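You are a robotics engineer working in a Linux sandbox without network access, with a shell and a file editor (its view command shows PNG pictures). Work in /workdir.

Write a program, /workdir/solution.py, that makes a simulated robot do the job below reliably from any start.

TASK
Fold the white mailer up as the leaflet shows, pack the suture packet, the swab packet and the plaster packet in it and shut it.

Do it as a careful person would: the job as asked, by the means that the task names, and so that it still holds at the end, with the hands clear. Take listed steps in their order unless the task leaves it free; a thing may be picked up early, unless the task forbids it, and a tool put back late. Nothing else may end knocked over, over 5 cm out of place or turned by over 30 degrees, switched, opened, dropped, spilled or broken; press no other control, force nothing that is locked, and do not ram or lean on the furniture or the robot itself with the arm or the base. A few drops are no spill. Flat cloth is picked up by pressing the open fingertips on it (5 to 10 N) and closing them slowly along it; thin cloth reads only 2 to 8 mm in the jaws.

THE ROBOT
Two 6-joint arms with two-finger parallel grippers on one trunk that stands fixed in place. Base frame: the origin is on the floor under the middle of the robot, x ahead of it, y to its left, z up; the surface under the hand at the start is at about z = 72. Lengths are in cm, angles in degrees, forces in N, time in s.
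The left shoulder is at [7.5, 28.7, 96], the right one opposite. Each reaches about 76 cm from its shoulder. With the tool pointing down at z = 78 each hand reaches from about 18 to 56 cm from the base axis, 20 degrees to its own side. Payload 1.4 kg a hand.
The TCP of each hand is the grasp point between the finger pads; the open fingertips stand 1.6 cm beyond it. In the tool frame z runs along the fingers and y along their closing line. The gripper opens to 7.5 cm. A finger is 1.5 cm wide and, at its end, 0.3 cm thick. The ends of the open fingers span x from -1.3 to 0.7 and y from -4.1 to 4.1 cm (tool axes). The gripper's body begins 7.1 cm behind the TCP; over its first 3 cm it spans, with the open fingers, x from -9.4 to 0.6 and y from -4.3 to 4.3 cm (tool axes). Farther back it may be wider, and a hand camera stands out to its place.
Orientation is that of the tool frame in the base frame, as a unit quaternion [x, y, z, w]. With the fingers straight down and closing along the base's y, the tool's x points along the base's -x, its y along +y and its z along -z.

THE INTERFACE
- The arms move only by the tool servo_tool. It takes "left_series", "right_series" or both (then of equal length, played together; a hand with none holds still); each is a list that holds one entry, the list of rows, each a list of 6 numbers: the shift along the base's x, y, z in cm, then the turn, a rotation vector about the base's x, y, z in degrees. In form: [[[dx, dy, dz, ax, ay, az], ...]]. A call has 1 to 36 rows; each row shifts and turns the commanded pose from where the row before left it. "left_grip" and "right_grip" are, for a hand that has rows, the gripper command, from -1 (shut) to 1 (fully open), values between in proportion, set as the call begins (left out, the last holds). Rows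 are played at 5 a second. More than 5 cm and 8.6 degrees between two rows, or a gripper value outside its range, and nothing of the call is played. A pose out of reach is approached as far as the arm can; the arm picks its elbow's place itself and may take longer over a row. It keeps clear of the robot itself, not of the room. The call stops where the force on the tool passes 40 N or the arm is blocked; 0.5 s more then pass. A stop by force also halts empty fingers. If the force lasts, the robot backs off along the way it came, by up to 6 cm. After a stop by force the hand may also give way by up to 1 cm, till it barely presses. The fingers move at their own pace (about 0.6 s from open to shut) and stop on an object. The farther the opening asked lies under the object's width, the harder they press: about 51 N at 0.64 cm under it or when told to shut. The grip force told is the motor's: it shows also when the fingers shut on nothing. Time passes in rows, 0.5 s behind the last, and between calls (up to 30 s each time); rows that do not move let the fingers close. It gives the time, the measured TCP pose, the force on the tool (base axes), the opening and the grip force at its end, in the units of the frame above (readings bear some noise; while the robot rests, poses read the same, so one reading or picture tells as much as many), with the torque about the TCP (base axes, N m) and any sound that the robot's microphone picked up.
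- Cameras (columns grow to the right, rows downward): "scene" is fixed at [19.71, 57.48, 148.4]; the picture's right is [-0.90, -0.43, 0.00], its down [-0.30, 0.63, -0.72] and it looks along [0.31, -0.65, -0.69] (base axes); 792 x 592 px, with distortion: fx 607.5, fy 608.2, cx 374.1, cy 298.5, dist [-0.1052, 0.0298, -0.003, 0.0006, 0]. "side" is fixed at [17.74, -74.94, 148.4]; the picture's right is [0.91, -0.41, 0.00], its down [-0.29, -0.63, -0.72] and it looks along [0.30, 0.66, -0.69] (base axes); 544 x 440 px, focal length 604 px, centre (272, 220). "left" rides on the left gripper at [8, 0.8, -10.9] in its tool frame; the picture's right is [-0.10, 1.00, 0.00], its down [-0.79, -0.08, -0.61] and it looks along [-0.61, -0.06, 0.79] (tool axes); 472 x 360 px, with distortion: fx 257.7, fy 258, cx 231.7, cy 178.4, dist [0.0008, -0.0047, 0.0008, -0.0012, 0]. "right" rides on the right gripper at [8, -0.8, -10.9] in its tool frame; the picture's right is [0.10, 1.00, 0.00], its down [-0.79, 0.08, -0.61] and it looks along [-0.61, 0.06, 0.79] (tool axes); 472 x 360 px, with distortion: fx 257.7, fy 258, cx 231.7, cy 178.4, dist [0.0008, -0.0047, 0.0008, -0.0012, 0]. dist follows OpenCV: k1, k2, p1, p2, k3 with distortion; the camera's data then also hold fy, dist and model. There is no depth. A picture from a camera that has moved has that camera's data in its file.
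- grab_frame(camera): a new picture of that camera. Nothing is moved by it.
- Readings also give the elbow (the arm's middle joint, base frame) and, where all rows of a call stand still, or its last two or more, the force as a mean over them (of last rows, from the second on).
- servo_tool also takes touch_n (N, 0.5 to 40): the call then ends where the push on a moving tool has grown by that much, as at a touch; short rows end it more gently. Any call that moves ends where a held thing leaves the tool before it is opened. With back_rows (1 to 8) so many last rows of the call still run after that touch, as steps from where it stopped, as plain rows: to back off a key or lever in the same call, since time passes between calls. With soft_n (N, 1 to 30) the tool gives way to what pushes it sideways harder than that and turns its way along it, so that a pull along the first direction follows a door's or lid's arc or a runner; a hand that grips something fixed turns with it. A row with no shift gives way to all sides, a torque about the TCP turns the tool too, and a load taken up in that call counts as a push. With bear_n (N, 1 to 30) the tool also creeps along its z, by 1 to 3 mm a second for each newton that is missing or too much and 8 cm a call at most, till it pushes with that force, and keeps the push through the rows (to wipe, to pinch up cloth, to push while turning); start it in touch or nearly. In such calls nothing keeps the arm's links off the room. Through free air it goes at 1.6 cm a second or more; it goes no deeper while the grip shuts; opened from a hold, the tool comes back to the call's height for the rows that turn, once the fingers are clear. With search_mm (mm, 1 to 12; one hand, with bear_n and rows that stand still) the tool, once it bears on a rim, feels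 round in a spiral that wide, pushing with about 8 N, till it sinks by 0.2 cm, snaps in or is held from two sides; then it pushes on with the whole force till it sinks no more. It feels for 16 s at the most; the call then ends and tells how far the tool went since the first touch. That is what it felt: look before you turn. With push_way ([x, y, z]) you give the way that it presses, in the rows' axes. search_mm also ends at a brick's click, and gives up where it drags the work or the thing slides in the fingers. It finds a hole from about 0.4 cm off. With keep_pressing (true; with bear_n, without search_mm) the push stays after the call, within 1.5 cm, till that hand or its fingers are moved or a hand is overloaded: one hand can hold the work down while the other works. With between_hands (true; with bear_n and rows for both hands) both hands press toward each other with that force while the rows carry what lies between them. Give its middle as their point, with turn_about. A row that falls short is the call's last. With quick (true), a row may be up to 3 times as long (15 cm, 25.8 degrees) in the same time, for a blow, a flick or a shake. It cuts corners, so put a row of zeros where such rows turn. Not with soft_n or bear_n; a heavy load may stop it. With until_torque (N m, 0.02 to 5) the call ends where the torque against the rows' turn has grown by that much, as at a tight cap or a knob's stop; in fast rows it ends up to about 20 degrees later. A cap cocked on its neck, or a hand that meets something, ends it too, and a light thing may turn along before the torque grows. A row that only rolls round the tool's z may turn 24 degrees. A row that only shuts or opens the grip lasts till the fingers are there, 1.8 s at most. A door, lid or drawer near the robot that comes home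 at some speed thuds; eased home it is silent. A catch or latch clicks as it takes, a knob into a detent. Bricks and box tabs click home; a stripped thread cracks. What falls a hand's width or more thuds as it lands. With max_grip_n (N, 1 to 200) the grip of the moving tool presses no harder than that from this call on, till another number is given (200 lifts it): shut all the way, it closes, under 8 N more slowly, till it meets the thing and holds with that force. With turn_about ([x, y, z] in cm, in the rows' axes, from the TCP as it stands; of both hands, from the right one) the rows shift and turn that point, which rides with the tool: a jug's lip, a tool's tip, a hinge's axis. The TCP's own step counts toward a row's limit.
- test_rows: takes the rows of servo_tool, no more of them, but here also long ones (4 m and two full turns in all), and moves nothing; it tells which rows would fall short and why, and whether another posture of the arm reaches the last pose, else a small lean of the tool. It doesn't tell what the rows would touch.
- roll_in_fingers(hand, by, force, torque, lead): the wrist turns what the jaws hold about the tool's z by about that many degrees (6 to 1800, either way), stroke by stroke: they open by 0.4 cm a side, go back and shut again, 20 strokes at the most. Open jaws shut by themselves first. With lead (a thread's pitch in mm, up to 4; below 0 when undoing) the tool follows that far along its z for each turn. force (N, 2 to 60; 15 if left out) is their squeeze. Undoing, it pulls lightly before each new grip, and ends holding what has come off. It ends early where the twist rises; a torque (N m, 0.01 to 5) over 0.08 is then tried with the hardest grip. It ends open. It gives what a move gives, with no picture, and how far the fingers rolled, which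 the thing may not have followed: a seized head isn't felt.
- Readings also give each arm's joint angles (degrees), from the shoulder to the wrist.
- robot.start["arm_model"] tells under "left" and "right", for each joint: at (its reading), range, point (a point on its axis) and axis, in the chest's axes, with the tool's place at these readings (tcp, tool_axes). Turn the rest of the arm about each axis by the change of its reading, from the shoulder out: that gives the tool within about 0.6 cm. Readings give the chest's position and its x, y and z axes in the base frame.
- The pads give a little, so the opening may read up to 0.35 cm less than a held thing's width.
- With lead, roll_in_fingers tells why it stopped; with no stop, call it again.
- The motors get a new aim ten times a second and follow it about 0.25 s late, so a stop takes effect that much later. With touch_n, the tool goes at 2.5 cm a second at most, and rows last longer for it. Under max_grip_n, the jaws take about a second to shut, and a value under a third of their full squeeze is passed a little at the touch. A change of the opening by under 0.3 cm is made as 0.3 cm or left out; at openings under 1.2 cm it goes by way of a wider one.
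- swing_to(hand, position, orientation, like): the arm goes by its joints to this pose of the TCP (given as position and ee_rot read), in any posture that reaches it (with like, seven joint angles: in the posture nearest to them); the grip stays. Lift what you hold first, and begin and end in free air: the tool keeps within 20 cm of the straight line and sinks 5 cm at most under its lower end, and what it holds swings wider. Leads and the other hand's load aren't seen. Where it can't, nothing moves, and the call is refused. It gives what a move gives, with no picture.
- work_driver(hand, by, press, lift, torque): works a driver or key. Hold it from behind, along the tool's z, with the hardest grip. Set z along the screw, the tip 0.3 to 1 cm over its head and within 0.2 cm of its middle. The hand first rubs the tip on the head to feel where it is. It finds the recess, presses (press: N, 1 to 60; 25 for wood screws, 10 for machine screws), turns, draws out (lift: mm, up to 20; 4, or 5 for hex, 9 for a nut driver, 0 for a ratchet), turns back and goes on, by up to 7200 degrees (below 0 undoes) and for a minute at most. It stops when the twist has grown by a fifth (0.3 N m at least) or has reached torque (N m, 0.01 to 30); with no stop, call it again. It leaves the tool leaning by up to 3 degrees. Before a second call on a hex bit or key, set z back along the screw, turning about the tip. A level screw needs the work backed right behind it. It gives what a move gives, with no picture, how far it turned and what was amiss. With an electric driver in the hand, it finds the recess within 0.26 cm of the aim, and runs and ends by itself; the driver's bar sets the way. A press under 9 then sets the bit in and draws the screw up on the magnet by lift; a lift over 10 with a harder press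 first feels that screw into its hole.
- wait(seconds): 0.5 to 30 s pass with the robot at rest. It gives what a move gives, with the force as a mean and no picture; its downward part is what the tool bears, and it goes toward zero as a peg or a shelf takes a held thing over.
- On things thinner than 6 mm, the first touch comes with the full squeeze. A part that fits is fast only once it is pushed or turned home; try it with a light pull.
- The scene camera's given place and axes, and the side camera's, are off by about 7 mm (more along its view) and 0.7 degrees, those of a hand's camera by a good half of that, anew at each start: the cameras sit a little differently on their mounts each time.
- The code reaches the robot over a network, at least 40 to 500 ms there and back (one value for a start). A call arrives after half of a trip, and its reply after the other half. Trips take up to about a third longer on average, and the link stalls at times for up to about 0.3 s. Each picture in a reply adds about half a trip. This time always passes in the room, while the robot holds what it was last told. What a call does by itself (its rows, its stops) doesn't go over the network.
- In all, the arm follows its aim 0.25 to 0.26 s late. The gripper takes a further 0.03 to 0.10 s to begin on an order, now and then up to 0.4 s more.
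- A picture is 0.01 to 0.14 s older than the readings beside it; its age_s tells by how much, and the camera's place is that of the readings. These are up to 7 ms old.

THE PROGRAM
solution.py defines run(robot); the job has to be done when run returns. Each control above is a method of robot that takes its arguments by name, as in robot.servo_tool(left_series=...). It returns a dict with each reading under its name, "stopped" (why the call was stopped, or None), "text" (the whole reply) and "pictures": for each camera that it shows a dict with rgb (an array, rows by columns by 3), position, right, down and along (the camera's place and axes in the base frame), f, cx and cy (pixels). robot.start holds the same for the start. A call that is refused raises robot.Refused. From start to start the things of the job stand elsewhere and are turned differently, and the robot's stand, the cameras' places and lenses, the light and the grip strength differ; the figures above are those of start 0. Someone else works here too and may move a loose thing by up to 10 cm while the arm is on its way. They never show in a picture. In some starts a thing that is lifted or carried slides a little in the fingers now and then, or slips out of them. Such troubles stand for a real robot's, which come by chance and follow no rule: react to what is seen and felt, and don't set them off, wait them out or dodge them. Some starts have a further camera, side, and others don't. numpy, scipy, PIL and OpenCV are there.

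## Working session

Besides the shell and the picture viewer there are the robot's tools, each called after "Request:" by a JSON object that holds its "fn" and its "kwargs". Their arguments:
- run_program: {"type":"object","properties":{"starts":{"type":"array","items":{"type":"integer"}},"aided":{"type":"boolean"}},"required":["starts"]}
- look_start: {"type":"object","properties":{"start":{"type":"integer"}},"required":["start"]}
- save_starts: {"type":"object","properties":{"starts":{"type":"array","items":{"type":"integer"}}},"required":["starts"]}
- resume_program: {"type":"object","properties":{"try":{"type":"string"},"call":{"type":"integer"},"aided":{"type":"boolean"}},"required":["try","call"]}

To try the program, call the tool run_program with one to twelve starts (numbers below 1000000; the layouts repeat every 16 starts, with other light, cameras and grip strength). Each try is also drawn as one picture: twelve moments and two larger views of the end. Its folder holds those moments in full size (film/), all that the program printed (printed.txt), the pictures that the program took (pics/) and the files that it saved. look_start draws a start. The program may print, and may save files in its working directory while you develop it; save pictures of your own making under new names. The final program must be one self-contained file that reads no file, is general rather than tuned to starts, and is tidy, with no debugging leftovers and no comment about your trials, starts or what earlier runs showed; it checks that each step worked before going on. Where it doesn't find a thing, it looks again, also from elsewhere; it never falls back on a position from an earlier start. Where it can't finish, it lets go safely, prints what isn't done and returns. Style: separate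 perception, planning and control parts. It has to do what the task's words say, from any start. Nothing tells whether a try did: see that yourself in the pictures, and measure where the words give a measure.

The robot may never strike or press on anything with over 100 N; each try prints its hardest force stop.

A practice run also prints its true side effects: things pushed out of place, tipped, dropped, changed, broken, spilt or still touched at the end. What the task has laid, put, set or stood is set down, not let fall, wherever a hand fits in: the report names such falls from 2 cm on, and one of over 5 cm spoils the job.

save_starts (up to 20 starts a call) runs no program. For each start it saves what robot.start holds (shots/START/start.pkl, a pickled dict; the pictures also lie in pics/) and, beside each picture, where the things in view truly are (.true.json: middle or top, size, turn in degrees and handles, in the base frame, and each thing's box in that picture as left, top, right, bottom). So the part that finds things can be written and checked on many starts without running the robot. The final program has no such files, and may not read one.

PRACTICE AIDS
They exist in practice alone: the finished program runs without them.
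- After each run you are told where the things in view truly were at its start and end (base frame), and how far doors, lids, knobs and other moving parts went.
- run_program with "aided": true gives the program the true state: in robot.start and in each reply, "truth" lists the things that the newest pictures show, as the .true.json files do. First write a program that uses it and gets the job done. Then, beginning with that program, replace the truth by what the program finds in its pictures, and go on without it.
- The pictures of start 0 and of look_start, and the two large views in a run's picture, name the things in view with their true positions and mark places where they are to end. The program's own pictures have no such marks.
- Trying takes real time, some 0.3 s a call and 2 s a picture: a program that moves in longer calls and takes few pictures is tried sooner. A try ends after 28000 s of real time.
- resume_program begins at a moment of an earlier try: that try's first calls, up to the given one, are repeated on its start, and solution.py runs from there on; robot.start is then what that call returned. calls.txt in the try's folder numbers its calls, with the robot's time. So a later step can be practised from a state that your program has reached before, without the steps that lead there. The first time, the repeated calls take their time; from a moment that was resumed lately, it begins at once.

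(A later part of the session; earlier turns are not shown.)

```bash
cd /workdir; cat src/00_head.py src/10_model.py src/20_arm.py
```

```text
"""Folds the white mailer up, packs the three packets in it and shuts it.

Lengths are in cm, angles in degrees, forces in N. The mailer's own frame has its origin on the
table under the middle of its floor, u toward the lid, v to the left of that and z up.
"""
import re
from dataclasses import dataclass, field, replace

import cv2
import numpy as np
from scipy.ndimage import map_coordinates
from scipy.optimize import least_squares
from scipy.spatial.transform import Rotation

TABLE_Z = 72.0
LEFT, RIGHT = 1, -1
SIDE_NAME = {LEFT: "left", RIGHT: "right"}


class Trouble(Exception):
    """A step did not go as planned."""


# ======================================================================================
# Geometry
# ======================================================================================

def unit(vector):
    vector = np.asarray(vector, float)
    return vector / np.linalg.norm(vector, axis=-1, keepdims=True)


def cross_matrix(a):
    return np.array([[0, -a[2], a[1]], [a[2], 0, -a[0]], [-a[1], a[0], 0]])


def rotation(rotvec):
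    """Matrix of a rotation vector in degrees."""
    return cv2.Rodrigues(np.radians(np.asarray(rotvec, float)))[0]


def rotvec_of(matrix):
    return np.degrees(Rotation.from_matrix(matrix).as_rotvec())


def about_z(angle):
    return rotation([0, 0, angle])


def cosd(angle):
    return np.cos(np.radians(angle))


def sind(angle):
    return np.sin(np.radians(angle))


def wrapped(angle, period=360):
    return (angle + period / 2) % period - period / 2


def steps(first, last, most):
    """Evenly spaced values from first to last, no more than `most` apart."""
    return np.linspace(first, last, int(np.ceil(abs(last - first) / most)) + 1)


# ======================================================================================
# The mailer: panels joined by creases
# ======================================================================================

CARD = 0.3
HALF_DEPTH, HALF_WIDTH, HEIGHT = 5.4, 9.32, 6.32
LID_DEPTH = 10.48


@dataclass
class Panel:
    parent: str
    crease: tuple       # a point (u, v) of the crease that joins it to its parent, on the flat blank
    axis: tuple         # direction (u, v) about which it folds up
    outline: list       # convex outline on the flat blank


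def rectangle(u0, u1, v0, v1):
    return [(u0, v0), (u1, v0), (u1, v1), (u0, v1)]


def part(side, name):
    return f"{SIDE_NAME[side]} {name}"


def make_panels():
    tuck = [(22.2, 7.9), (25.9, 7.85), (26.9, 7.55), (27.6, 6.85), (27.9, 5.85)]
    ear = [(5.85, 9.0), (5.85, 13.7), (6.2, 14.1), (9.95, 14.1), (11.35, 11.7), (11.4, 9.0)]
    wing = [(11.9, 8.25), (12.6, 10.3), (14.2, 12.3), (16.4, 13.75), (19.6, 13.75), (21.45, 8.25)]
    panels = {
        "floor": Panel("", (0, 0), (0, 0), rectangle(-5.4, 5.4, -9.32, 9.32)),
        "front wall": Panel("floor", (-5.4, 0), (0, 1), rectangle(-11.7, -5.4, -9.1, 9.1)),
        "back wall": Panel("floor", (5.4, 0), (0, -1), rectangle(5.4, 11.72, -9.1, 9.1)),
        "lid": Panel("back wall", (11.72, 0), (0, -1), rectangle(11.72, 22.2, -8.35, 8.35)),
        "tuck flap": Panel("lid", (22.2, 0), (0, -1), [(u, -v) for u, v in tuck] + tuck[::-1]),
    }
    for side in (LEFT, RIGHT):
        for name, parent, crease, outline in (
                ("front ear", "front wall", 9.0, [(-u, v) for u, v in ear]),
                ("back ear", "back wall", 9.0, ear),
                ("outer wall", "floor", 9.32, rectangle(-5.52, 5.52, 9.32, 15.64)),
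                ("wall top", part(side, "outer wall"), 15.64, rectangle(-5.15, 5.15, 15.64, 16.3)),
                ("inner wall", part(side, "wall top"), 16.3,
                 [(-5.15, 16.3), (5.15, 16.3), (4.85, 22.5), (-4.85, 22.5)]),
                ("lid wing", "lid", 8.25, wing)):
            panels[part(side, name)] = Panel(parent, (0, side * crease), (side, 0),
                                             [(u, side * v) for u, v in outline])
    for panel in panels.values():
        outline = np.array(panel.outline, float)
        turns_left = cv2.contourArea(np.float32(outline), oriented=True) > 0
        panel.outline = outline if turns_left else outline[::-1]
    return panels


PANELS = make_panels()
CREASES = [name for name in PANELS if name != "floor"]


@dataclass
class Mailer:
    """Where the mailer lies and how far each crease is folded."""
    x: float
    y: float
    yaw: float
    folds: dict = field(default_factory=lambda: dict.fromkeys(CREASES, 0.0))

    @property
    def origin(self):
        return np.array([self.x, self.y, TABLE_Z])

    def with_folds(self, folds):
        return replace(self, folds={**self.folds, **folds})

    def panel_frames(self):
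        """For each panel, the turn and shift that take it from the flat blank to where it is."""
        frames = {"floor": (about_z(self.yaw), self.origin)}
        for name in CREASES:
            panel = PANELS[name]
            turn = rotation(np.array([*panel.axis, 0]) * self.folds[name])
            pivot = np.array([*panel.crease, CARD / 2])
            parent_turn, parent_shift = frames[panel.parent]
            frames[name] = parent_turn @ turn, parent_turn @ (pivot - turn @ pivot) + parent_shift
        return frames

    def corners(self):
        """The corners of each panel, in the base frame."""
        return [np.c_[PANELS[name].outline, np.zeros(len(PANELS[name].outline))] @ turn.T + shift
                for name, (turn, shift) in self.panel_frames().items()]


PACKET_HEIGHT = 1.6


@dataclass
class Packet:
    name: str
    length: float
    width: float
    hue: float          # of its carton, in degrees
    x: float = 0.0
    y: float = 0.0
    yaw: float = 0.0    # of its length
    level: float = 0.0  # of its underside, above the table

    def corners(self, margin=0.0):
        half = self.length / 2 + margin, self.width / 2 + margin
        return np.array([(u, v, self.level + z) for z in (0, PACKET_HEIGHT) for u, v in rectangle(
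            -half[0], half[0], -half[1], half[1])]) @ about_z(self.yaw).T + [self.x, self.y, TABLE_Z]


PACKETS = (Packet("suture packet", 9.5, 4.8, 54), Packet("swab packet", 7.0, 5.4, 215), Packet("plaster packet", 8.5, 4.2, 357))


# ======================================================================================
# The arms: kinematics, and how the true pose differs from the one that is read
# ======================================================================================

JOINTS = [0, 1, 3, 4, 5, 6]                                     # of the seven that are listed
STIFFNESS = np.array([75, 80, 72, 13, 11, 9.0])                 # N m per rad
FRICTION_LAG = np.array([0.35, 1.16, 0.85, 0.77, 0.68, 0.7])    # reading behind the command
BACKLASH = np.array([0.17, 0.08, 0.03, 0.04, 0.11, 0.09])       # link behind the reading
SAG = np.array([0, 0.02, 0, 0.3, 1.3, 0.4])                     # reading off the command, deg per N m
FLEX = np.array([0, 0.04, -0.03, 0.5, 1.15, 0])                 # link off the reading, deg per N m
# Spread of what calibration finds: joint zeros, camera mount (shift, turn), arm foot (shift, turn).
CALIBRATION_SPREAD = np.repeat([0.8, 2.5, 0.3, 0.35, 1.0, 0.8], 3)


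class Arm:
    def __init__(self, start, side):
        model = start["arm_model"][SIDE_NAME[side]]
        chest, axes = np.array(start["chest position"]), np.array(start["chest axes"])
        self.home = np.array(model["at"])[JOINTS]
        self.limits = np.array(model["range"])[JOINTS].T
        self.points = np.array(model["point"])[JOINTS] @ axes + chest
        self.axes = unit(np.array(model["axis"])[JOINTS] @ axes)
        self.tcp = np.array(model["tcp"]) @ axes + chest
        self.tool = Rotation.from_matrix((np.array(model["tool_axes"]) @ axes).T).as_matrix()
        self.errors = np.zeros(len(CALIBRATION_SPREAD))

    def chain(self, q):
        """TCP, tool axes, and a point and the direction of each joint's axis."""
        turn, shift, points, axes = np.eye(3), np.zeros(3), [], []
        for point, axis, angle in zip(self.points, self.axes, q - self.home):
            points.append(turn @ point + shift)
            axes.append(turn @ axis)
            turn = turn @ rotation(axis * angle)
            shift = points[-1] - turn @ point
        return turn @ self.tcp + shift, turn @ self.tool, np.array(points), np.array(axes)

    def pose(self, q):
        return self.chain(q)[:2]

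    def solve(self, point, turn, q, at, limits):
        """Joint angles near q that bring the hand's point `at` to a pose; None if it is out of reach.

        Where a joint is at the end of its range, the hand may lean a little off the wanted turn.
        """
        low, high = limits + [[2], [-2]]
        for lever in (15, 1.5):
            for _ in range(25):
                tcp, tool, points, axes = self.chain(q)
                reached, twist = tcp + tool @ at, rotvec_of(turn @ tool.T)
                error = np.r_[point - reached, lever * np.radians(twist)]
                if np.linalg.norm(error) < 0.01:
                    return q
                jacobian = np.vstack([np.cross(axes, reached - points).T, lever * axes.T])
                for _ in range(2):
                    step = np.degrees(jacobian.T @ np.linalg.solve(jacobian @ jacobian.T + 0.3 * np.eye(6), error))
                    jacobian[:, (q <= low) & (step < 0) | (q >= high) & (step > 0)] = 0
                q = np.clip(q + step * min(1, 25 / (np.abs(step).max() + 1e-9)), low, high)
                if np.abs(step).max() < 0.003:
                    break
        return q if np.linalg.norm(point - reached) < 0.2 and np.linalg.norm(twist) < 12 else None

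    def torques(self, q, point, force):
        """What each joint bears when a force acts on the hand at a point."""
        _, _, points, axes = self.chain(q)
        return np.cross(axes, point - points) @ force / 100

    def weight_torques(self, q):
        tcp, tool, points, axes = self.chain(q)
        masses = ((1, 1.0, (points[1] + points[2]) / 2), (2, 1.1, (points[2] + points[3]) / 2),
                  (3, 0.5, 0.8 * points[3] + 0.2 * tcp), (5, 0.8, tcp + tool @ [-3, 0, -12]))
        return sum(np.cross(axes, middle - points)[:, 2] * (np.arange(6) <= link) * -0.0981 * mass
                   for link, mass, middle in masses)

    def joint_errors(self, q, moving):
        return self.errors[:6] + FLEX * self.weight_torques(q) - BACKLASH * moving

    def true_pose(self, q, moving):
        """Where the TCP truly is at these readings; `moving` tells each joint's last direction."""
        tcp, tool = self.pose(q + self.joint_errors(q, moving))
        foot, tilt = self.points[0], rotation(self.errors[15:])
        return foot + self.errors[12:15] + tilt @ (tcp - foot), tilt @ tool

    def readings_for(self, point, turn, q, at):
        """Readings near q at which the hand's point `at` truly has this pose, backlash aside."""
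        foot, tilt = self.points[0], rotation(self.errors[15:])
        errors = self.joint_errors(q, 0)
        found = self.solve(foot + tilt.T @ (point - foot - self.errors[12:15]), tilt.T @ turn, q + errors, at,
                           self.limits + errors)
        return None if found is None else found - errors

    def true_camera(self, view):
        """Place and axes (rows) of the hand's camera when it took this view."""
        tcp, tool = view.read_pose
        true_tcp, true_tool = self.true_pose(view.joints, view.moving)
        offset = tool.T @ (view.read_position - tcp) + self.errors[6:9]
        return true_tcp + true_tool @ offset, view.read_axes @ tool @ (true_tool @ rotation(self.errors[9:12])).T

    def calibrate(self, sightings):
        """Fits the arm's errors to (view, found camera place, found axes, covariance) of several views."""
        for _ in range(4):
            normal, right = np.diag(CALIBRATION_SPREAD ** -2), -self.errors / CALIBRATION_SPREAD ** 2
            misfits = []
            for view, position, axes, covariance in sightings:
                expected, expected_axes = self.true_camera(view)
                misfit = np.r_[position - expected, rotvec_of(axes.T @ expected_axes)]
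                _, tool, points, joint_axes = self.chain(view.joints)
                by_joints = np.vstack([np.radians(np.cross(joint_axes, expected - points).T), joint_axes.T])
                by_foot = np.eye(6)
                by_foot[:3, 3:] = -np.radians(cross_matrix(expected - points[0]))
                jacobian = np.hstack([by_joints, np.kron(np.eye(2), tool), by_foot])
                weight = np.linalg.inv(covariance + 0.1 ** 2 * by_joints @ by_joints.T + 0.03 ** 2 * np.eye(6))
                misfits.append(np.sqrt(misfit @ weight @ misfit / 6))
                if self.errors.any():
                    weight = weight / (1 + (misfits[-1] / 3) ** 2)
                normal += jacobian.T @ weight @ jacobian
                right += jacobian.T @ weight @ misfit
            self.errors = self.errors + np.linalg.solve(normal, right)
        return np.array(misfits)
```

```bash
cd /workdir; cat src/30_see.py src/35_table.py
```

```text
# ======================================================================================
# Perception: cameras, and the mailer's edges in their pictures
# ======================================================================================

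class View:
    """A picture and its camera. A hand's view also keeps the arm's readings."""

    def __init__(self, picture):
        self.rgb = np.asarray(picture["rgb"])
        self.lens = np.array([[picture["f"], 0, picture["cx"]],
                              [0, picture.get("fy", picture["f"]), picture["cy"]], [0, 0, 1]])
        self.distortion = np.array(picture.get("dist", np.zeros(5)), float)
        self.position = self.read_position = np.array(picture["position"], float)
        self.axes = self.read_axes = unit([picture["right"], picture["down"], picture["along"]])
        self.read_pose = self.joints = self.moving = None
        self.grey = cv2.GaussianBlur(self.rgb.astype(np.float32).mean(2), (0, 0), 0.6)
        self.hidden = np.zeros(self.grey.shape, np.uint8)     # by the camera's own hand
        self.blocked = cv2.dilate(np.uint8(cv2.GaussianBlur(self.grey, (0, 0), 2.5) < 70), np.ones((7, 7)))

    def project(self, points):
        local = (points - self.position) @ self.axes.T
        x, y = np.moveaxis(local[..., :2] / np.maximum(local[..., 2:], 0.5), -1, 0)
        k1, k2, p1, p2, _ = self.distortion
        r2 = np.minimum(x * x + y * y, 2)
        scale = 1 + k1 * r2 + k2 * r2 * r2
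        bent = np.stack([x * scale + 2 * p1 * x * y + p2 * (r2 + 2 * x * x),
                         y * scale + 2 * p2 * x * y + p1 * (r2 + 2 * y * y)], -1)
        return bent * np.diag(self.lens)[:2] + self.lens[:2, 2]

    def rays(self, pixels):
        flat = cv2.undistortPoints(np.array(pixels, float).reshape(-1, 1, 2), self.lens, self.distortion)[:, 0]
        return np.c_[flat, np.ones(len(flat))] @ self.axes

    def onto_level(self, pixels, z):
        rays = self.rays(pixels)
        return self.position + rays * (z - self.position[2]) / rays[:, 2:]

    def shows(self, pixels, margin=3):
        return ((pixels >= margin) & (pixels < np.array(self.grey.shape[::-1]) - 1 - margin)).all(-1)

    def move(self, change):
        self.position, self.axes = self.position + change[:3], self.axes @ rotation(change[3:]).T


def sampled(image, pixels, order=1):
    return map_coordinates(image, [pixels[..., 1], pixels[..., 0]], order=order, mode="nearest")


def edge_samples():
    """Points along all outlines of the flat blank: their panel, place and outward direction."""
    names, points, outward = [], [], []
    for name, panel in PANELS.items():
        for a, b in zip(panel.outline, np.roll(panel.outline, -1, 0)):
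            length = np.linalg.norm(b - a)
            for share in (steps(0.3, length - 0.3, 0.45) / length if length > 0.9 else []):
                u, v = a + share * (b - a)
                on_notch, on_tab = u < -11.6 and abs(v) < 1.3, abs(v) > 22.4 and 1.7 < abs(u) < 4
                if not on_notch and not on_tab:
                    names.append(name)
                    points.append((u, v, CARD / 2))
                    outward.append(((b - a)[1] / length, (a - b)[0] / length, 0))
    return np.array([list(PANELS).index(name) for name in names]), np.array(points), np.array(outward)


EDGE_PANEL, EDGE_POINT, EDGE_OUTWARD = edge_samples()


def carried_by(crease, name):
    return name == crease or name != "floor" and carried_by(crease, PANELS[name].parent)


CARRIED = np.array([[carried_by(crease, name) for crease in CREASES] for name in PANELS])


def first_hits(frames, eye, targets):
    """For rays from the eye through the targets: the first panel met (-1: none), and at what share of the way."""
    nearest, met = np.full(len(targets), np.inf), np.full(len(targets), -1)
    for index, (name, (turn, shift)) in enumerate(frames.items()):
        start, rays = (eye - shift) @ turn, (targets - eye) @ turn
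        share = ((CARD if start[2] > CARD / 2 else 0) - start[2]) / np.where(rays[:, 2] == 0, 1e-9, rays[:, 2])
        spots, outline = start[:2] + share[:, None] * rays[:, :2], PANELS[name].outline
        inward = unit(np.roll(outline, -1, 0) - outline) @ [[0, 1], [-1, 0]]
        hit = (share > 0) & (share < nearest) & (spots @ inward.T > (outline * inward).sum(1) - 0.02).all(1)
        nearest[hit], met[hit] = share[hit], index
    return met, nearest


class Outline:
    """The edges of the mailer that a view should show."""

    def __init__(self, view, mailer):
        frames = mailer.panel_frames()
        turns, shifts = (np.array(items) for items in zip(*frames.values()))
        turn, normal = turns[EDGE_PANEL], turns[EDGE_PANEL, :, 2]
        points = np.einsum("nij,nj->ni", turn, EDGE_POINT) + shifts[EDGE_PANEL]
        outward = np.einsum("nij,nj->ni", turn, EDGE_OUTWARD)
        facing = (unit(view.position - points) * normal).sum(1)
        points = points + np.sign(facing)[:, None] * normal * CARD / 2
        pixels = view.project(points)
        own, _ = first_hits(frames, view.position, points - 0.1 * outward)
        clear = (own == EDGE_PANEL) & (np.abs(facing) > 0.15) & view.shows(pixels)
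        clear &= (points - view.position) @ view.axes[2] > 2
        self.on_table = np.ones(len(points), bool)
        for beyond in (0.25, 0.6):
            behind, _ = first_hits(frames, view.position, points + beyond * outward)
            clear &= (behind < 0) | (np.abs((turns[behind, :, 2] * normal).sum(1)) < cosd(30))
            self.on_table &= behind < 0
        along = view.project(points + 0.05 * np.cross(normal, outward)) - pixels
        across = along[clear] @ [[0, 1], [-1, 0]]
        across *= ((view.project(points + 0.05 * outward) - pixels)[clear] * across).sum(1, keepdims=True)
        self.view, self.panel, self.on_table = view, EDGE_PANEL[clear], self.on_table[clear]
        self.points, self.pixels, self.across = points[clear], pixels[clear], unit(across + 1e-12)

    def contrast(self, offsets):
        """How much each point's surroundings look like its edge, at these offsets across it."""
        spots = self.pixels[:, None] + offsets[None, :, None] * self.across[:, None]
        inner, outer = (sampled(self.view.grey, spots + way * self.across[:, None]) for way in (-0.75, 0.75))
        drop = np.where(self.on_table[:, None], inner - outer, np.abs(inner - outer))
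        return drop * (sampled(self.view.blocked, spots, 0) == 0) * (np.maximum(inner, outer) > 100)

    def match(self, span):
        """The offset of the likeliest edge within the span (px) from each point, and whether there is one."""
        offsets = np.arange(-span, span + 0.01, 0.25)
        contrast = self.contrast(offsets)
        best = (contrast * np.exp(-0.5 * (offsets / span) ** 2)).argmax(1)
        return offsets[best], contrast[np.arange(len(best)), best] > np.where(self.on_table, 12, 7)

    def gradients(self, mailer):
        """How the points move across their edges (px) with the mailer's place, its folds and the camera."""
        by_point = np.stack([((self.view.project(self.points + 0.01 * axis) - self.pixels) * self.across).sum(1)
                             for axis in np.eye(3)], 1) / 0.01

        def by_turn(pivot):
            return np.radians(np.cross(self.points - pivot, by_point))

        frames, by_folds = mailer.panel_frames(), []
        for name in CREASES:
            (turn, shift), panel = frames[name], PANELS[name]
            by_folds.append(by_turn(turn @ [*panel.crease, CARD / 2] + shift) @ turn @ [*panel.axis, 0])
        return (np.c_[by_point[:, :2], by_turn(mailer.origin)[:, 2], np.transpose(by_folds) * CARRIED[self.panel]],
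                -np.c_[by_point, by_turn(self.view.position)])


@dataclass
class Fit:
    mailer: Mailer
    support: np.ndarray     # for each panel, how many points of its edges were found
    expected: np.ndarray    # ... and how many should have been in sight
    covariance: np.ndarray  # of the place, the folds and each view's camera

    @property
    def share(self):
        return self.support.sum() / max(self.expected.sum(), 1)


def fit_edges(views, mailer, spans, place=(0, 0), folds=0, camera=(0, 0)):
    """Moves the mailer and the views' cameras, within these spreads, till the edges match the pictures."""
    spread = np.r_[place[0], place[0], place[1], np.broadcast_to(folds, len(CREASES)),
                   np.tile(np.repeat(camera, 3), len(views))] + 1e-4
    own, change = 3 + len(CREASES), np.zeros(len(spread))
    for span in spans:
        rows, misses, support, expected = [], [], np.zeros(len(PANELS)), np.zeros(len(PANELS))
        for index, view in enumerate(views):
            outline = Outline(view, mailer)
            offsets, found = outline.match(span)
            row = np.zeros((len(offsets), len(spread)))
            row[:, :own], row[:, own + 6 * index:own + 6 * index + 6] = outline.gradients(mailer)
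            rows.append(row[found])
            misses.append(offsets[found])
            np.add.at(support, outline.panel, found & (np.abs(offsets) < 1.3))
            np.add.at(expected, outline.panel, sampled(view.blocked, outline.pixels, 0) == 0)
        rows, misses, step = np.vstack(rows), np.concatenate(misses), np.zeros(len(spread))
        for scale in np.array([1, 0.5, 0.3, 0.2, 0.2]) * span:
            weights = 1 / (1 + ((misses - rows @ step) / scale) ** 2) / max(1, scale) ** 2
            covariance = np.linalg.inv(rows.T * weights @ rows + np.diag(spread ** -2))
            step = covariance @ (rows.T @ (weights * misses) - change / spread ** 2)
        change += step
        mailer = Mailer(mailer.x + step[0], mailer.y + step[1], mailer.yaw + step[2],
                        {name: mailer.folds[name] + more for name, more in zip(CREASES, step[3:])})
        for view, move in zip(views, step[own:].reshape(-1, 6)):
            view.move(move)
    return Fit(mailer, support, expected, covariance)


def aim_roughly(view, mailer, reach=8):
    """Turns a view's camera, by up to `reach` about each axis, to where the mailer's outline fits best."""
    outline = Outline(view, mailer)
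    pixels, across = outline.pixels[outline.on_table], outline.across[outline.on_table]
    smooth = cv2.GaussianBlur(view.grey, (0, 0), 3)
    slope = np.dstack(np.gradient(smooth)[::-1]) * (cv2.dilate(view.blocked, np.ones((9, 9))) == 0)[..., None]
    slope /= np.linalg.norm(slope, axis=2, keepdims=True) + 1.5
    rays = (outline.points[outline.on_table] - view.position) @ view.axes.T
    turns = np.array(np.meshgrid(steps(-reach, reach, 0.8), steps(-reach, reach, 0.8), steps(-reach, reach, 2)))
    turns = turns.reshape(3, -1).T
    turned = np.einsum("ni,kij->knj", rays, Rotation.from_rotvec(turns, degrees=True).as_matrix())
    spots = np.rint(turned[..., :2] / turned[..., 2:] * view.lens[0, 0] + view.lens[:2, 2]).astype(int)
    inside = view.shows(spots)
    spots[~inside] = 0
    score = (-(slope[spots[..., 1], spots[..., 0]] * across).sum(2) * inside).sum(1)
    view.move(np.r_[0, 0, 0, turns[score.argmax()] @ view.axes])


def calibrate_arm(arm, views, blank):
    """Fits an arm's errors to its camera's views of the flat blank; tells how many views agree."""
    for rough in (True, False):
        sightings = []
        for view in views:
            view.position, view.axes = arm.true_camera(view)
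            if rough:
                aim_roughly(view, blank)
            fit = fit_edges([view], blank, (16, 12, 8, 5, 3, 3) if rough else (8, 5, 3, 3), camera=(1.5, 4))
            if fit.share > 0.6 and fit.support.sum() > 50:
                sightings.append((view, view.position, view.axes, fit.covariance[-6:, -6:]))
        misfits = arm.calibrate(sightings)
    return np.count_nonzero(misfits < 3)


# ======================================================================================
# Perception: what lies on the table
# ======================================================================================

CELL = 0.5
MAP_X, MAP_Y = np.meshgrid(np.arange(0, 90, CELL), np.arange(-64, 64, CELL), indexing="ij")


def from_above(view, image):
    """An image of this view laid out on the table's map, and the cells that it shows."""
    pixels = view.project(np.dstack([MAP_X, MAP_Y, np.full_like(MAP_X, TABLE_Z)])).astype(np.float32)
    laid_out = cv2.remap(cv2.GaussianBlur(image, (0, 0), 1.2), pixels, None, cv2.INTER_LINEAR, borderMode=cv2.BORDER_REPLICATE)
    return laid_out, view.shows(pixels) & (sampled(view.hidden, pixels, 0) == 0)


def cells_under(shapes, margin=0.0):
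    """The cells of the map within a margin of these convex shapes."""
    cells = np.zeros(MAP_X.shape, np.uint8)
    for corners in shapes:
        hull = cv2.convexHull(np.int32(np.rint((corners[:, 1::-1] - [MAP_Y[0, 0], MAP_X[0, 0]]) / CELL)))
        cv2.fillConvexPoly(cells, hull, 1)
    return cv2.distanceTransform(1 - cells, cv2.DIST_L2, 3) * CELL <= margin


def find_blank(view):
    """The best fit of the flat blank anywhere on the table."""
    shade, seen = from_above(view, np.log(view.grey + 20))
    slope = np.array(np.gradient(cv2.GaussianBlur(shade, (0, 0), 1))) * seen
    slope = np.float32(slope / (np.linalg.norm(slope, axis=0) + 0.02))
    beyond = EDGE_POINT + 0.6 * EDGE_OUTWARD + [0, 0, TABLE_Z]
    outer = first_hits(Mailer(0, 0, 0).panel_frames(), np.array([0, 0, 1e4]), beyond)[0] < 0
    guesses = []
    for yaw in range(-180, 180, 3):
        cells = np.int32(np.rint(EDGE_POINT[outer] @ about_z(yaw).T / CELL)) + 60
        pattern = np.zeros((121, 121, 3), np.float32)
        np.add.at(pattern, (cells[:, 0], cells[:, 1]), -EDGE_OUTWARD[outer] @ about_z(yaw).T)
        score = sum(cv2.filter2D(slope[axis], -1, pattern[..., axis], borderType=cv2.BORDER_CONSTANT) for axis in (0, 1))
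        guesses.append((score.max(), MAP_X.flat[score.argmax()], MAP_Y.flat[score.argmax()], yaw))
    return fit_edges([view], Mailer(*max(guesses)[1:]), (8, 5, 3, 3), place=(2, 4))


def bare_table(views, blank):
    """The cells that some view shows as plain grey table."""
    around = cells_under(blank.corners(), 9) & ~cells_under(blank.corners(), 3) & (MAP_X > 34)
    bare = np.zeros(MAP_X.shape, bool)
    for view in views:
        colour, seen = from_above(view, np.log(view.rgb.astype(np.float32) + 20))
        plain = seen & (np.hypot(*np.gradient(colour, axis=(0, 1))).max(2) < 0.035)
        if np.count_nonzero(plain & around) > 200:
            tone = colour - np.median(colour[plain & around], 0)
            plain &= (np.ptp(tone, axis=2) < 0.12) & (np.abs(tone.mean(2)) < 0.35)
            bare |= cv2.morphologyEx(np.uint8(plain), cv2.MORPH_OPEN, np.ones((7, 7))) > 0
    return bare


def table_edge(view, blank):
    """How far ahead the table begins, if the view shows a long straight edge across the robot's front."""
    colour, seen = from_above(view, np.log(view.rgb.astype(np.float32) + 20))
    along_x, along_y = (np.abs(slope).max(2) for slope in np.gradient(colour, axis=(0, 1)))
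    counted = seen & ~cells_under(blank.corners(), 2) & (np.abs(MAP_Y) < 45)
    marks = np.float32(counted & (along_x > 0.02) & (along_x > 2 * along_y))
    edge = 0.0
    for slant in np.arange(-0.05, 0.051, 0.01):
        cells = np.dstack([(MAP_Y - MAP_Y[0, 0]), MAP_X + slant * MAP_Y]) / CELL
        found, looked = (sampled(np.float32(image), cells).sum(1) for image in (marks, counted))
        edge = max([edge, *MAP_X[(found > 0.6 * looked) & (found * CELL > 18) & (MAP_X[:, 0] < 40), 0]])
    return edge


def find_packet(view, packet):
    """The packet where the view shows it best, and how far its outline is off there (cm); None if it isn't seen."""
    hue, saturation, value = np.moveaxis(cv2.cvtColor(np.float32(view.rgb / 255), cv2.COLOR_RGB2HSV), 2, 0)
    coloured = np.uint8((np.abs(wrapped(hue - packet.hue)) < 20) & (saturation > 0.33) & (saturation * value > 0.09))
    joined = cv2.morphologyEx(coloured, cv2.MORPH_CLOSE, np.ones((5, 5)))
    ways = np.array([cosd(np.arange(0, 360, 7.5)), sind(np.arange(0, 360, 7.5))])
    sightings = []
    for contour in cv2.findContours(joined, cv2.RETR_EXTERNAL, cv2.CHAIN_APPROX_SIMPLE)[0]:
        hull = cv2.convexHull(contour)[:, 0]
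        if cv2.contourArea(hull) < 120 or view.rays(hull)[:, 2].max() > -0.1:
            continue
        spots = view.onto_level(hull, TABLE_Z + packet.level + PACKET_HEIGHT / 2)
        (x, y), size, angle = cv2.minAreaRect(np.float32(spots[:, :2]))
        if not (15 < x < 80 and abs(y) < 62 and 0.5 < size[0] * size[1] / packet.length / packet.width < 2.5):
            continue
        reach = (hull @ ways).max(0)
        scale = view.lens[0, 0] / np.linalg.norm(spots.mean(0) - view.position)

        def misses(place):
            corners = replace(packet, x=place[0], y=place[1], yaw=place[2]).corners()
            return ((view.project(corners) @ ways).max(0) - reach) / scale

        fit = min((least_squares(misses, [x, y, yaw], loss="soft_l1", f_scale=0.1) for yaw in (angle, angle + 90)),
                  key=lambda result: result.cost)
        found = replace(packet, x=fit.x[0], y=fit.x[1], yaw=wrapped(fit.x[2], 180))
        label = view.project(found.corners(-1.3)[4:] * 0.5 + found.corners(-1.3)[[5, 6, 7, 4]] * 0.5)
        if view.shows(label).all() and sampled(coloured, label, 0).sum() < 3:
            sightings.append((np.sqrt(np.mean(fit.fun ** 2)), found))
    misfit, found = min(sightings, key=lambda sighting: sighting[0], default=(np.inf, None))
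    return (found, misfit) if misfit < 0.8 else (None, np.inf)
```

```bash
cd /workdir; cat src/40_plan.py src/50_ctl.py
```

```text
# ======================================================================================
# Planning: waypoints in the mailer's frame
# ======================================================================================

OPEN = 7.5
DOWN = np.array([0, 0, -1.0])
TIP = np.array([-0.3, 0, 1.6])      # the end of the shut fingers in the tool frame
PADS = np.array([-0.5, 0, 0.8])     # where they hold a packet
SLOW, STEADY, FAST = 0.4, 1.0, 3.0  # cm a row


@dataclass
class Waypoint:
    side: int
    point: np.ndarray
    turn: np.ndarray
    push: np.ndarray    # the force that the hand is to exert there
    at: np.ndarray      # the point of the hand that is meant, in the tool frame
    pace: float


def raised(goal, height):
    return replace(goal, point=goal.point + [0, 0, height])


def posture(camera, pitch=0.0, roll=0.0):
    """Tool axes of a hand that points down, with its camera toward the azimuth `camera`.

    It leans toward its camera by `pitch`, and toward the azimuth camera + 90 by `roll`.
    """
    return about_z(camera) @ rotation([-roll, 0, 0]) @ rotation([0, pitch, 0]) @ np.diag([1.0, -1, -1])


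def lowest(turn):
    """The point of the shut fingers' end that meets a level surface first."""
    return TIP + [np.clip(-3 * turn[2, 0], -0.5, 0.5), 0, 0]


def fingertip(turn, which, opening):
    """The same for one open finger's pad: +1 is the one toward which a positive roll leans."""
    return lowest(turn) + [0, -which * opening / 2, 0]


class Place:
    """Makes waypoints for one hand in the mailer's frame, mirrored so that v runs to the hand's side."""

    def __init__(self, mailer, side):
        self.mailer, self.side, self.origin = mailer, side, mailer.origin
        self.mirror = np.diag([1.0, side, 1.0])
        self.axes = about_z(mailer.yaw) @ self.mirror

    def __call__(self, point, turn, pace=STEADY, push=(0, 0, 0), at=TIP):
        return Waypoint(self.side, self.origin + self.axes @ point, self.axes @ turn @ self.mirror,
                        self.axes @ push, self.mirror @ at, pace)

    def local(self, point):
        return self.axes.T @ (point - self.origin)

    def behind(self, name, spot, gap, folds):
        """The point `gap` off a panel's outer face, at a spot of the flat blank, if it were folded so."""
        turn, shift = self.mailer.with_folds(folds).panel_frames()[name]
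        return self.local(turn @ self.mirror @ [*spot, -gap] + shift)

    def sweep(self, name, keys, pace=STEADY):
        """Waypoints behind a panel as it folds, through keys (fold, u, v, gap, posture)."""
        way = []
        for (*first, first_turn), (*last, last_turn) in zip(keys, keys[1:]):
            for share in steps(0, 1, 8 / max(abs(last[0] - first[0]), 8))[bool(way):]:
                fold, u, v, gap = first + share * (np.array(last) - first)
                turn = rotation(share * rotvec_of(last_turn @ first_turn.T)) @ first_turn
                point = self.behind(name, (u, v), gap, {name: fold})
                way.append(self(np.maximum(point, [-np.inf, -np.inf, 1.2]), turn, pace))
        return way


def parked(side):
    return Place(Mailer(0, 0, 0), side)((30, 33, 24), posture(170), FAST)


def standby(at):
    """Clear of the mailer however it is folded, with the hand's camera on it."""
    return at((-3, 21, 18), posture(100, 20), FAST)


EDGES_DOWN = posture(270, -50)      # the fingers' slanting edges lie level
EDGE = np.array([-2.4, 0, -0.3])    # a point of these edges


def on_ears(at, walls, share=1.0):
    """Waypoint and opening of fingers that lie on a side's ears, a share of the way to these folds of the walls."""
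    folds, ears = at.mailer.folds, [part(at.side, "front ear"), part(at.side, "back ear")]
    reach = np.interp(folds["front wall"] + folds["back wall"], (120, 150), (3.8, 3.1))
    then = {name: folds[name] + share * (fold - folds[name])
            for name, fold in zip(["front wall", "back wall", *ears], [*walls, 88, 88])}
    front, back = (at.behind(ear, (way * (12.93 - 0.585 * reach), 9 + reach), -CARD / 2, then)
                   for ear, way in zip(ears, (-1, 1)))
    span = back - front
    turn = rotation([0, -np.degrees(np.arctan2(span[2], span[0])), 0]) @ EDGES_DOWN
    return at((front + back) / 2, turn, SLOW, at=EDGE), np.linalg.norm(span) - 1.2


def there_and_back(way):
    return way, [replace(goal, pace=max(goal.pace, 1.2)) for goal in way[-2::-1]]


# The ways of shut fingers that get behind a flap and push it so far over that it springs back to square.

def front_wall_way(at):
    upright, turn = posture(90, 25), posture(90, 25, 20)
    u = -HALF_DEPTH - HEIGHT * cosd(at.mailer.folds["front wall"]) - 1.7
    over = at.sweep("front wall", [(90, -10.3, 0, 0.3, turn), (120, -10.3, 0, 0.3, turn), (152, -10.6, 0, 0.1, upright)])
    return there_and_back([at((u, 14, 13), upright), at((u, 0, 10), upright, FAST), at((u, 0, 2.5), upright),
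                           at((min(u + 3, -7.5), 0, 3), turn), *over, replace(over[-1], push=12 * DOWN)])


def back_wall_way(at):
    now, low, high = at.mailer.folds["back wall"], posture(180, 25, -50), posture(180, 10, -45)
    up = at.sweep("back wall", [(now, 23.3, 16, 2.5, low), (now, 23.3, 6.3, 2.5, low), (now + 10, 23.3, 6.3, 1.2, low),
                                (max(now + 15, 90), 23.3, 6.3, 0.6, high)])
    over = at.sweep("back wall", [(95, 23.3, 6.3, 0.6, high), (122, 21, 6.3, 0.4, posture(140, 0, -30)),
                                  (128, 15, 4, 0.4, posture(100, 15, -15)), (132, 10.8, 2, 0.3, posture(90, 20, -10)),
                                  (152, 10.8, 2, 0.1, posture(90, 20))])
    away = at.sweep("back wall", [(75, 23.3, 6.3, 1, high), (75, 23.3, 17, 1, high)], 1.5)
    return [at((10, 21, 16), low), *up, *over, replace(over[-1], push=12 * DOWN)], [*over[::-1], *away]


def front_ear_way(at):
    name, first = part(at.side, "front ear"), posture(90, 40, 20)
    now = at.mailer.folds[name]
    way = at.sweep(name, [(now, -7.4, 13.2, 2, first), (now + 10, -7.4, 13.2, 0.4, first),
                          (max(now + 15, 90), -7.4, 12.9, 0.5, posture(90, 45, 5)),
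                          (156, -7.4, 12.8, 0.2, posture(90, 35, -5))], 0.8)
    return there_and_back([raised(way[0], 9), *way])


def back_ear_way(at):
    name, first = part(at.side, "back ear"), posture(180, 10, -55)
    now = at.mailer.folds[name]
    start = at.sweep(name, [(now, 7.8, 17, 2, first), (now, 7.8, 12.3, 2, first), (now + 10, 7.8, 12.3, 0.6, first),
                            (max(now + 15, 60), 7.8, 12.3, 0.6, posture(180, 20, -52))], 0.8)
    over = at.sweep(name, [(65, 7.8, 12.3, 0.6, posture(180, 20, -52)), (90, 7.8, 12.3, 0.5, posture(180, 28, -50)),
                           (125, 7.8, 12.3, 0.6, posture(180, 42, -40)), (154, 7.8, 12.3, 0.5, posture(180, 44, -25))], 0.8)
    return [at((2, 21, 12), first), *start, *over], [*there_and_back(over)[1], at((1, 18, 8), first, 2)]


def wing_way(at):
    name, first = part(at.side, "lid wing"), posture(180, 10, -55)
    now = at.mailer.folds[name]
    way = at.sweep(name, [(now, 16.6, 17, 2, first), (now, 16.6, 12.6, 2, first), (now + 10, 16.6, 12.6, 0.6, first),
                          (max(now + 15, 90), 16.6, 12.6, 0.5, posture(180, 28, -55)),
                          (145, 16.6, 12.6, 0.5, posture(180, 42, -48)), (178, 16.6, 12.4, 0.2, posture(180, 45, -45))], 0.8)
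    there, back = there_and_back([at((2, 21, 14), first), *way])
    return [*there, replace(there[-1], push=at.axes @ [4, 0, 0])], back
# ======================================================================================
# Control
# ======================================================================================

class Hand:
    """Turns waypoints into poses to command, feeding friction, sag and the wanted push forward."""

    def __init__(self, start, side):
        self.side, self.name = side, SIDE_NAME[side]
        self.arm = Arm(start, side)
        self.read(start)
        self.forget_plan()

    def read(self, reply):
        self.joints = np.array(reply[f"{self.name}_joint angles"])[JOINTS]
        self.read_pose = (np.array(reply[f"{self.name}_position"]),
                          Rotation.from_quat(reply[f"{self.name}_ee_rot"]).as_matrix())
        self.opening = reply[f"{self.name}_opening"]
        self.squeeze = reply[f"{self.name}_grasp_force"]
        self.force = np.array(reply[f"{self.name}_wrist_force"])

    def forget_plan(self):
        """Starts afresh from the readings."""
        self.planned, self.moving, self.push, self.load = self.joints, np.zeros(6), np.zeros(3), np.zeros(6)
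        self.command = self.read_pose

    def pose(self):
        return self.arm.true_pose(self.joints - FLEX * self.load, self.moving)

    def point(self, at=TIP):
        tcp, turn = self.pose()
        return tcp + turn @ at

    def command_for(self, q, at=TIP, push=np.zeros(3)):
        self.moving = np.clip(self.moving + 4 * (q - self.planned) / FRICTION_LAG, -1, 1)
        self.planned, self.push = q, push
        tcp, tool = self.arm.pose(q)
        self.load = self.arm.torques(q, tcp + tool @ at, push)
        aim = (q + (FRICTION_LAG + BACKLASH) * self.moving - SAG * self.arm.weight_torques(q)
               + (np.degrees(1 / STIFFNESS) + FLEX) * self.load)
        return self.arm.pose(np.clip(aim, self.arm.limits[0] + 0.5, self.arm.limits[1] - 0.5))

    def joints_for(self, point, turn, at):
        q = self.arm.readings_for(point, turn, self.planned, at)
        if q is None:
            self.forget_plan()
            raise Trouble(f"the {self.name} hand can't reach {np.round(point)}")
        return q

    def commands_through(self, waypoints):
        commands = []
        for goal in waypoints:
            tcp, turn = self.arm.true_pose(self.planned, 0)
            point, push = tcp + turn @ goal.at, self.push
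            twist = rotvec_of(goal.turn @ turn.T)
            count = int(max(np.linalg.norm(goal.point - point) / goal.pace,
                            np.linalg.norm(twist) / min(7.5, 4 * goal.pace),
                            np.linalg.norm(goal.push - push) / 6)) + 1
            for share in np.arange(1, count + 1) / count:
                q = self.joints_for(point + share * (goal.point - point), rotation(twist * share) @ turn, goal.at)
                commands.append(self.command_for(q, goal.at, push + share * (goal.push - push)))
        return commands

    def commands_by_joints(self, goal):
        """The way to a waypoint along a straight line in the joints' angles."""
        first, last = self.planned, self.joints_for(goal.point, goal.turn, goal.at)
        count = int((np.abs(last - first) / [4, 4, 5, 6, 6, 8]).max()) + 1
        return [self.command_for(first + share * (last - first)) for share in np.arange(1, count + 1) / count]

    def step_to(self, command):
        step = np.r_[command[0] - self.command[0], rotvec_of(command[1] @ self.command[1].T)]
        self.command = command
        return step

    def trim(self, gain=0.6):
        """In free air: makes up for the distance between the planned pose and the one read."""
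        wanted, wanted_turn = self.arm.pose(self.planned + BACKLASH * self.moving)
        position, turn = self.arm.pose(self.joints)
        self.command = (self.command[0] + gain * (position - wanted),
                        rotation(gain * rotvec_of(turn @ wanted_turn.T)) @ self.command[1])


class Crew:
    """The two hands and the cameras."""

    def __init__(self, robot):
        self.robot = robot
        self.hands = {side: Hand(robot.start, side) for side in (LEFT, RIGHT)}
        self.clicks = 0

    def take(self, reply):
        """Notes a reply. Tells the row in which a call ended because something slipped from the fingers."""
        for hand in self.hands.values():
            hand.read(reply)
        self.clicks += str(reply.get("heard")).count("click")
        stopped = reply["stopped"] or ""
        slipped = re.search(r"row (\d+).*left the tool", stopped)
        if not slipped and (stopped or any("out of reach" in key for key in reply)):
            for hand in self.hands.values():
                hand.forget_plan()
            raise Trouble(stopped or "a hand fell short of its pose")
        return int(slipped[1]) if slipped else None

    def play(self, commands, openings=None, rest=1, **options):
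        """Plays commands ({side: poses}) together, with the grippers set to `openings` ({side: cm})."""
        openings = openings or {}
        hands = [self.hands[side] for side in {*commands, *openings}]
        own = [commands.get(hand.side) or [hand.command] for hand in hands]
        queue = [[poses[min(index, len(poses) - 1)] for poses in own] for index in range(max(map(len, own)) + rest)]
        for side, opening in openings.items():
            options[f"{SIDE_NAME[side]}_grip"] = float(np.clip(2 * opening / OPEN - 1, -1, 1))
        while queue:
            rows, taken = [], []
            while queue and len(rows) < 30:
                step = np.array([hand.step_to(pose) for hand, pose in zip(hands, queue[0])])
                parts = int((np.linalg.norm(step.reshape(-1, 2, 3), axis=2) / [4.9, 8.5]).max()) + 1
                rows += [step / parts] * parts
                taken += [None] * (parts - 1) + [queue.pop(0)]
            series = {f"{hand.name}_series": [np.array(rows)[:, index].tolist()] for index, hand in enumerate(hands)}
            slipped_in = self.take(self.robot.servo_tool(**series, **options))
            if slipped_in:
                queue[:0] = filter(None, taken[slipped_in - 1:])
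                resting = {side: [hand.command] for side, hand in self.hands.items() if hand not in hands}
                for hand in self.hands.values():    # a stop takes both hands' commands back to where they are
                    hand.command = hand.read_pose
                if resting:
                    self.play(resting, rest=0)

    def follow(self, *waypoints, openings=None, **options):
        """Leads each hand through its own waypoints, both at once."""
        sides = {goal.side for goal in waypoints}
        self.play({side: self.hands[side].commands_through([goal for goal in waypoints if goal.side == side])
                   for side in sides}, openings, **options)

    def approach(self, *waypoints, **options):
        """Follows waypoints through free air and trims what is left over at the last."""
        self.follow(*waypoints, **options)
        for side in {goal.side for goal in waypoints}:
            self.hands[side].trim()

    def swing(self, *waypoints, openings=None):
        """Takes each hand through its waypoints by the joints, in free air."""
        commands = {}
        for goal in waypoints:
            commands.setdefault(goal.side, []).extend(self.hands[goal.side].commands_by_joints(goal))
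        self.play(commands, openings, rest=2)
        for side in commands:
            self.hands[side].trim(0.4)

    def grip(self, side, opening, force=200, rest=4):
        self.play({}, {side: opening}, rest=rest, max_grip_n=force)
        return self.hands[side].opening

    def wait(self, seconds):
        self.take(self.robot.wait(seconds=seconds))

    def look(self, camera):
        """A view from a fixed camera (by name) or from a hand's (by side)."""
        name = SIDE_NAME.get(camera, camera)
        view = View(self.robot.grab_frame(camera=name)["pictures"][name])
        if camera in self.hands:
            hand = self.hands[camera]
            view.read_pose, view.joints, view.moving = hand.read_pose, hand.joints, hand.moving
            view.position, view.axes = hand.arm.true_camera(view)
        return view
```

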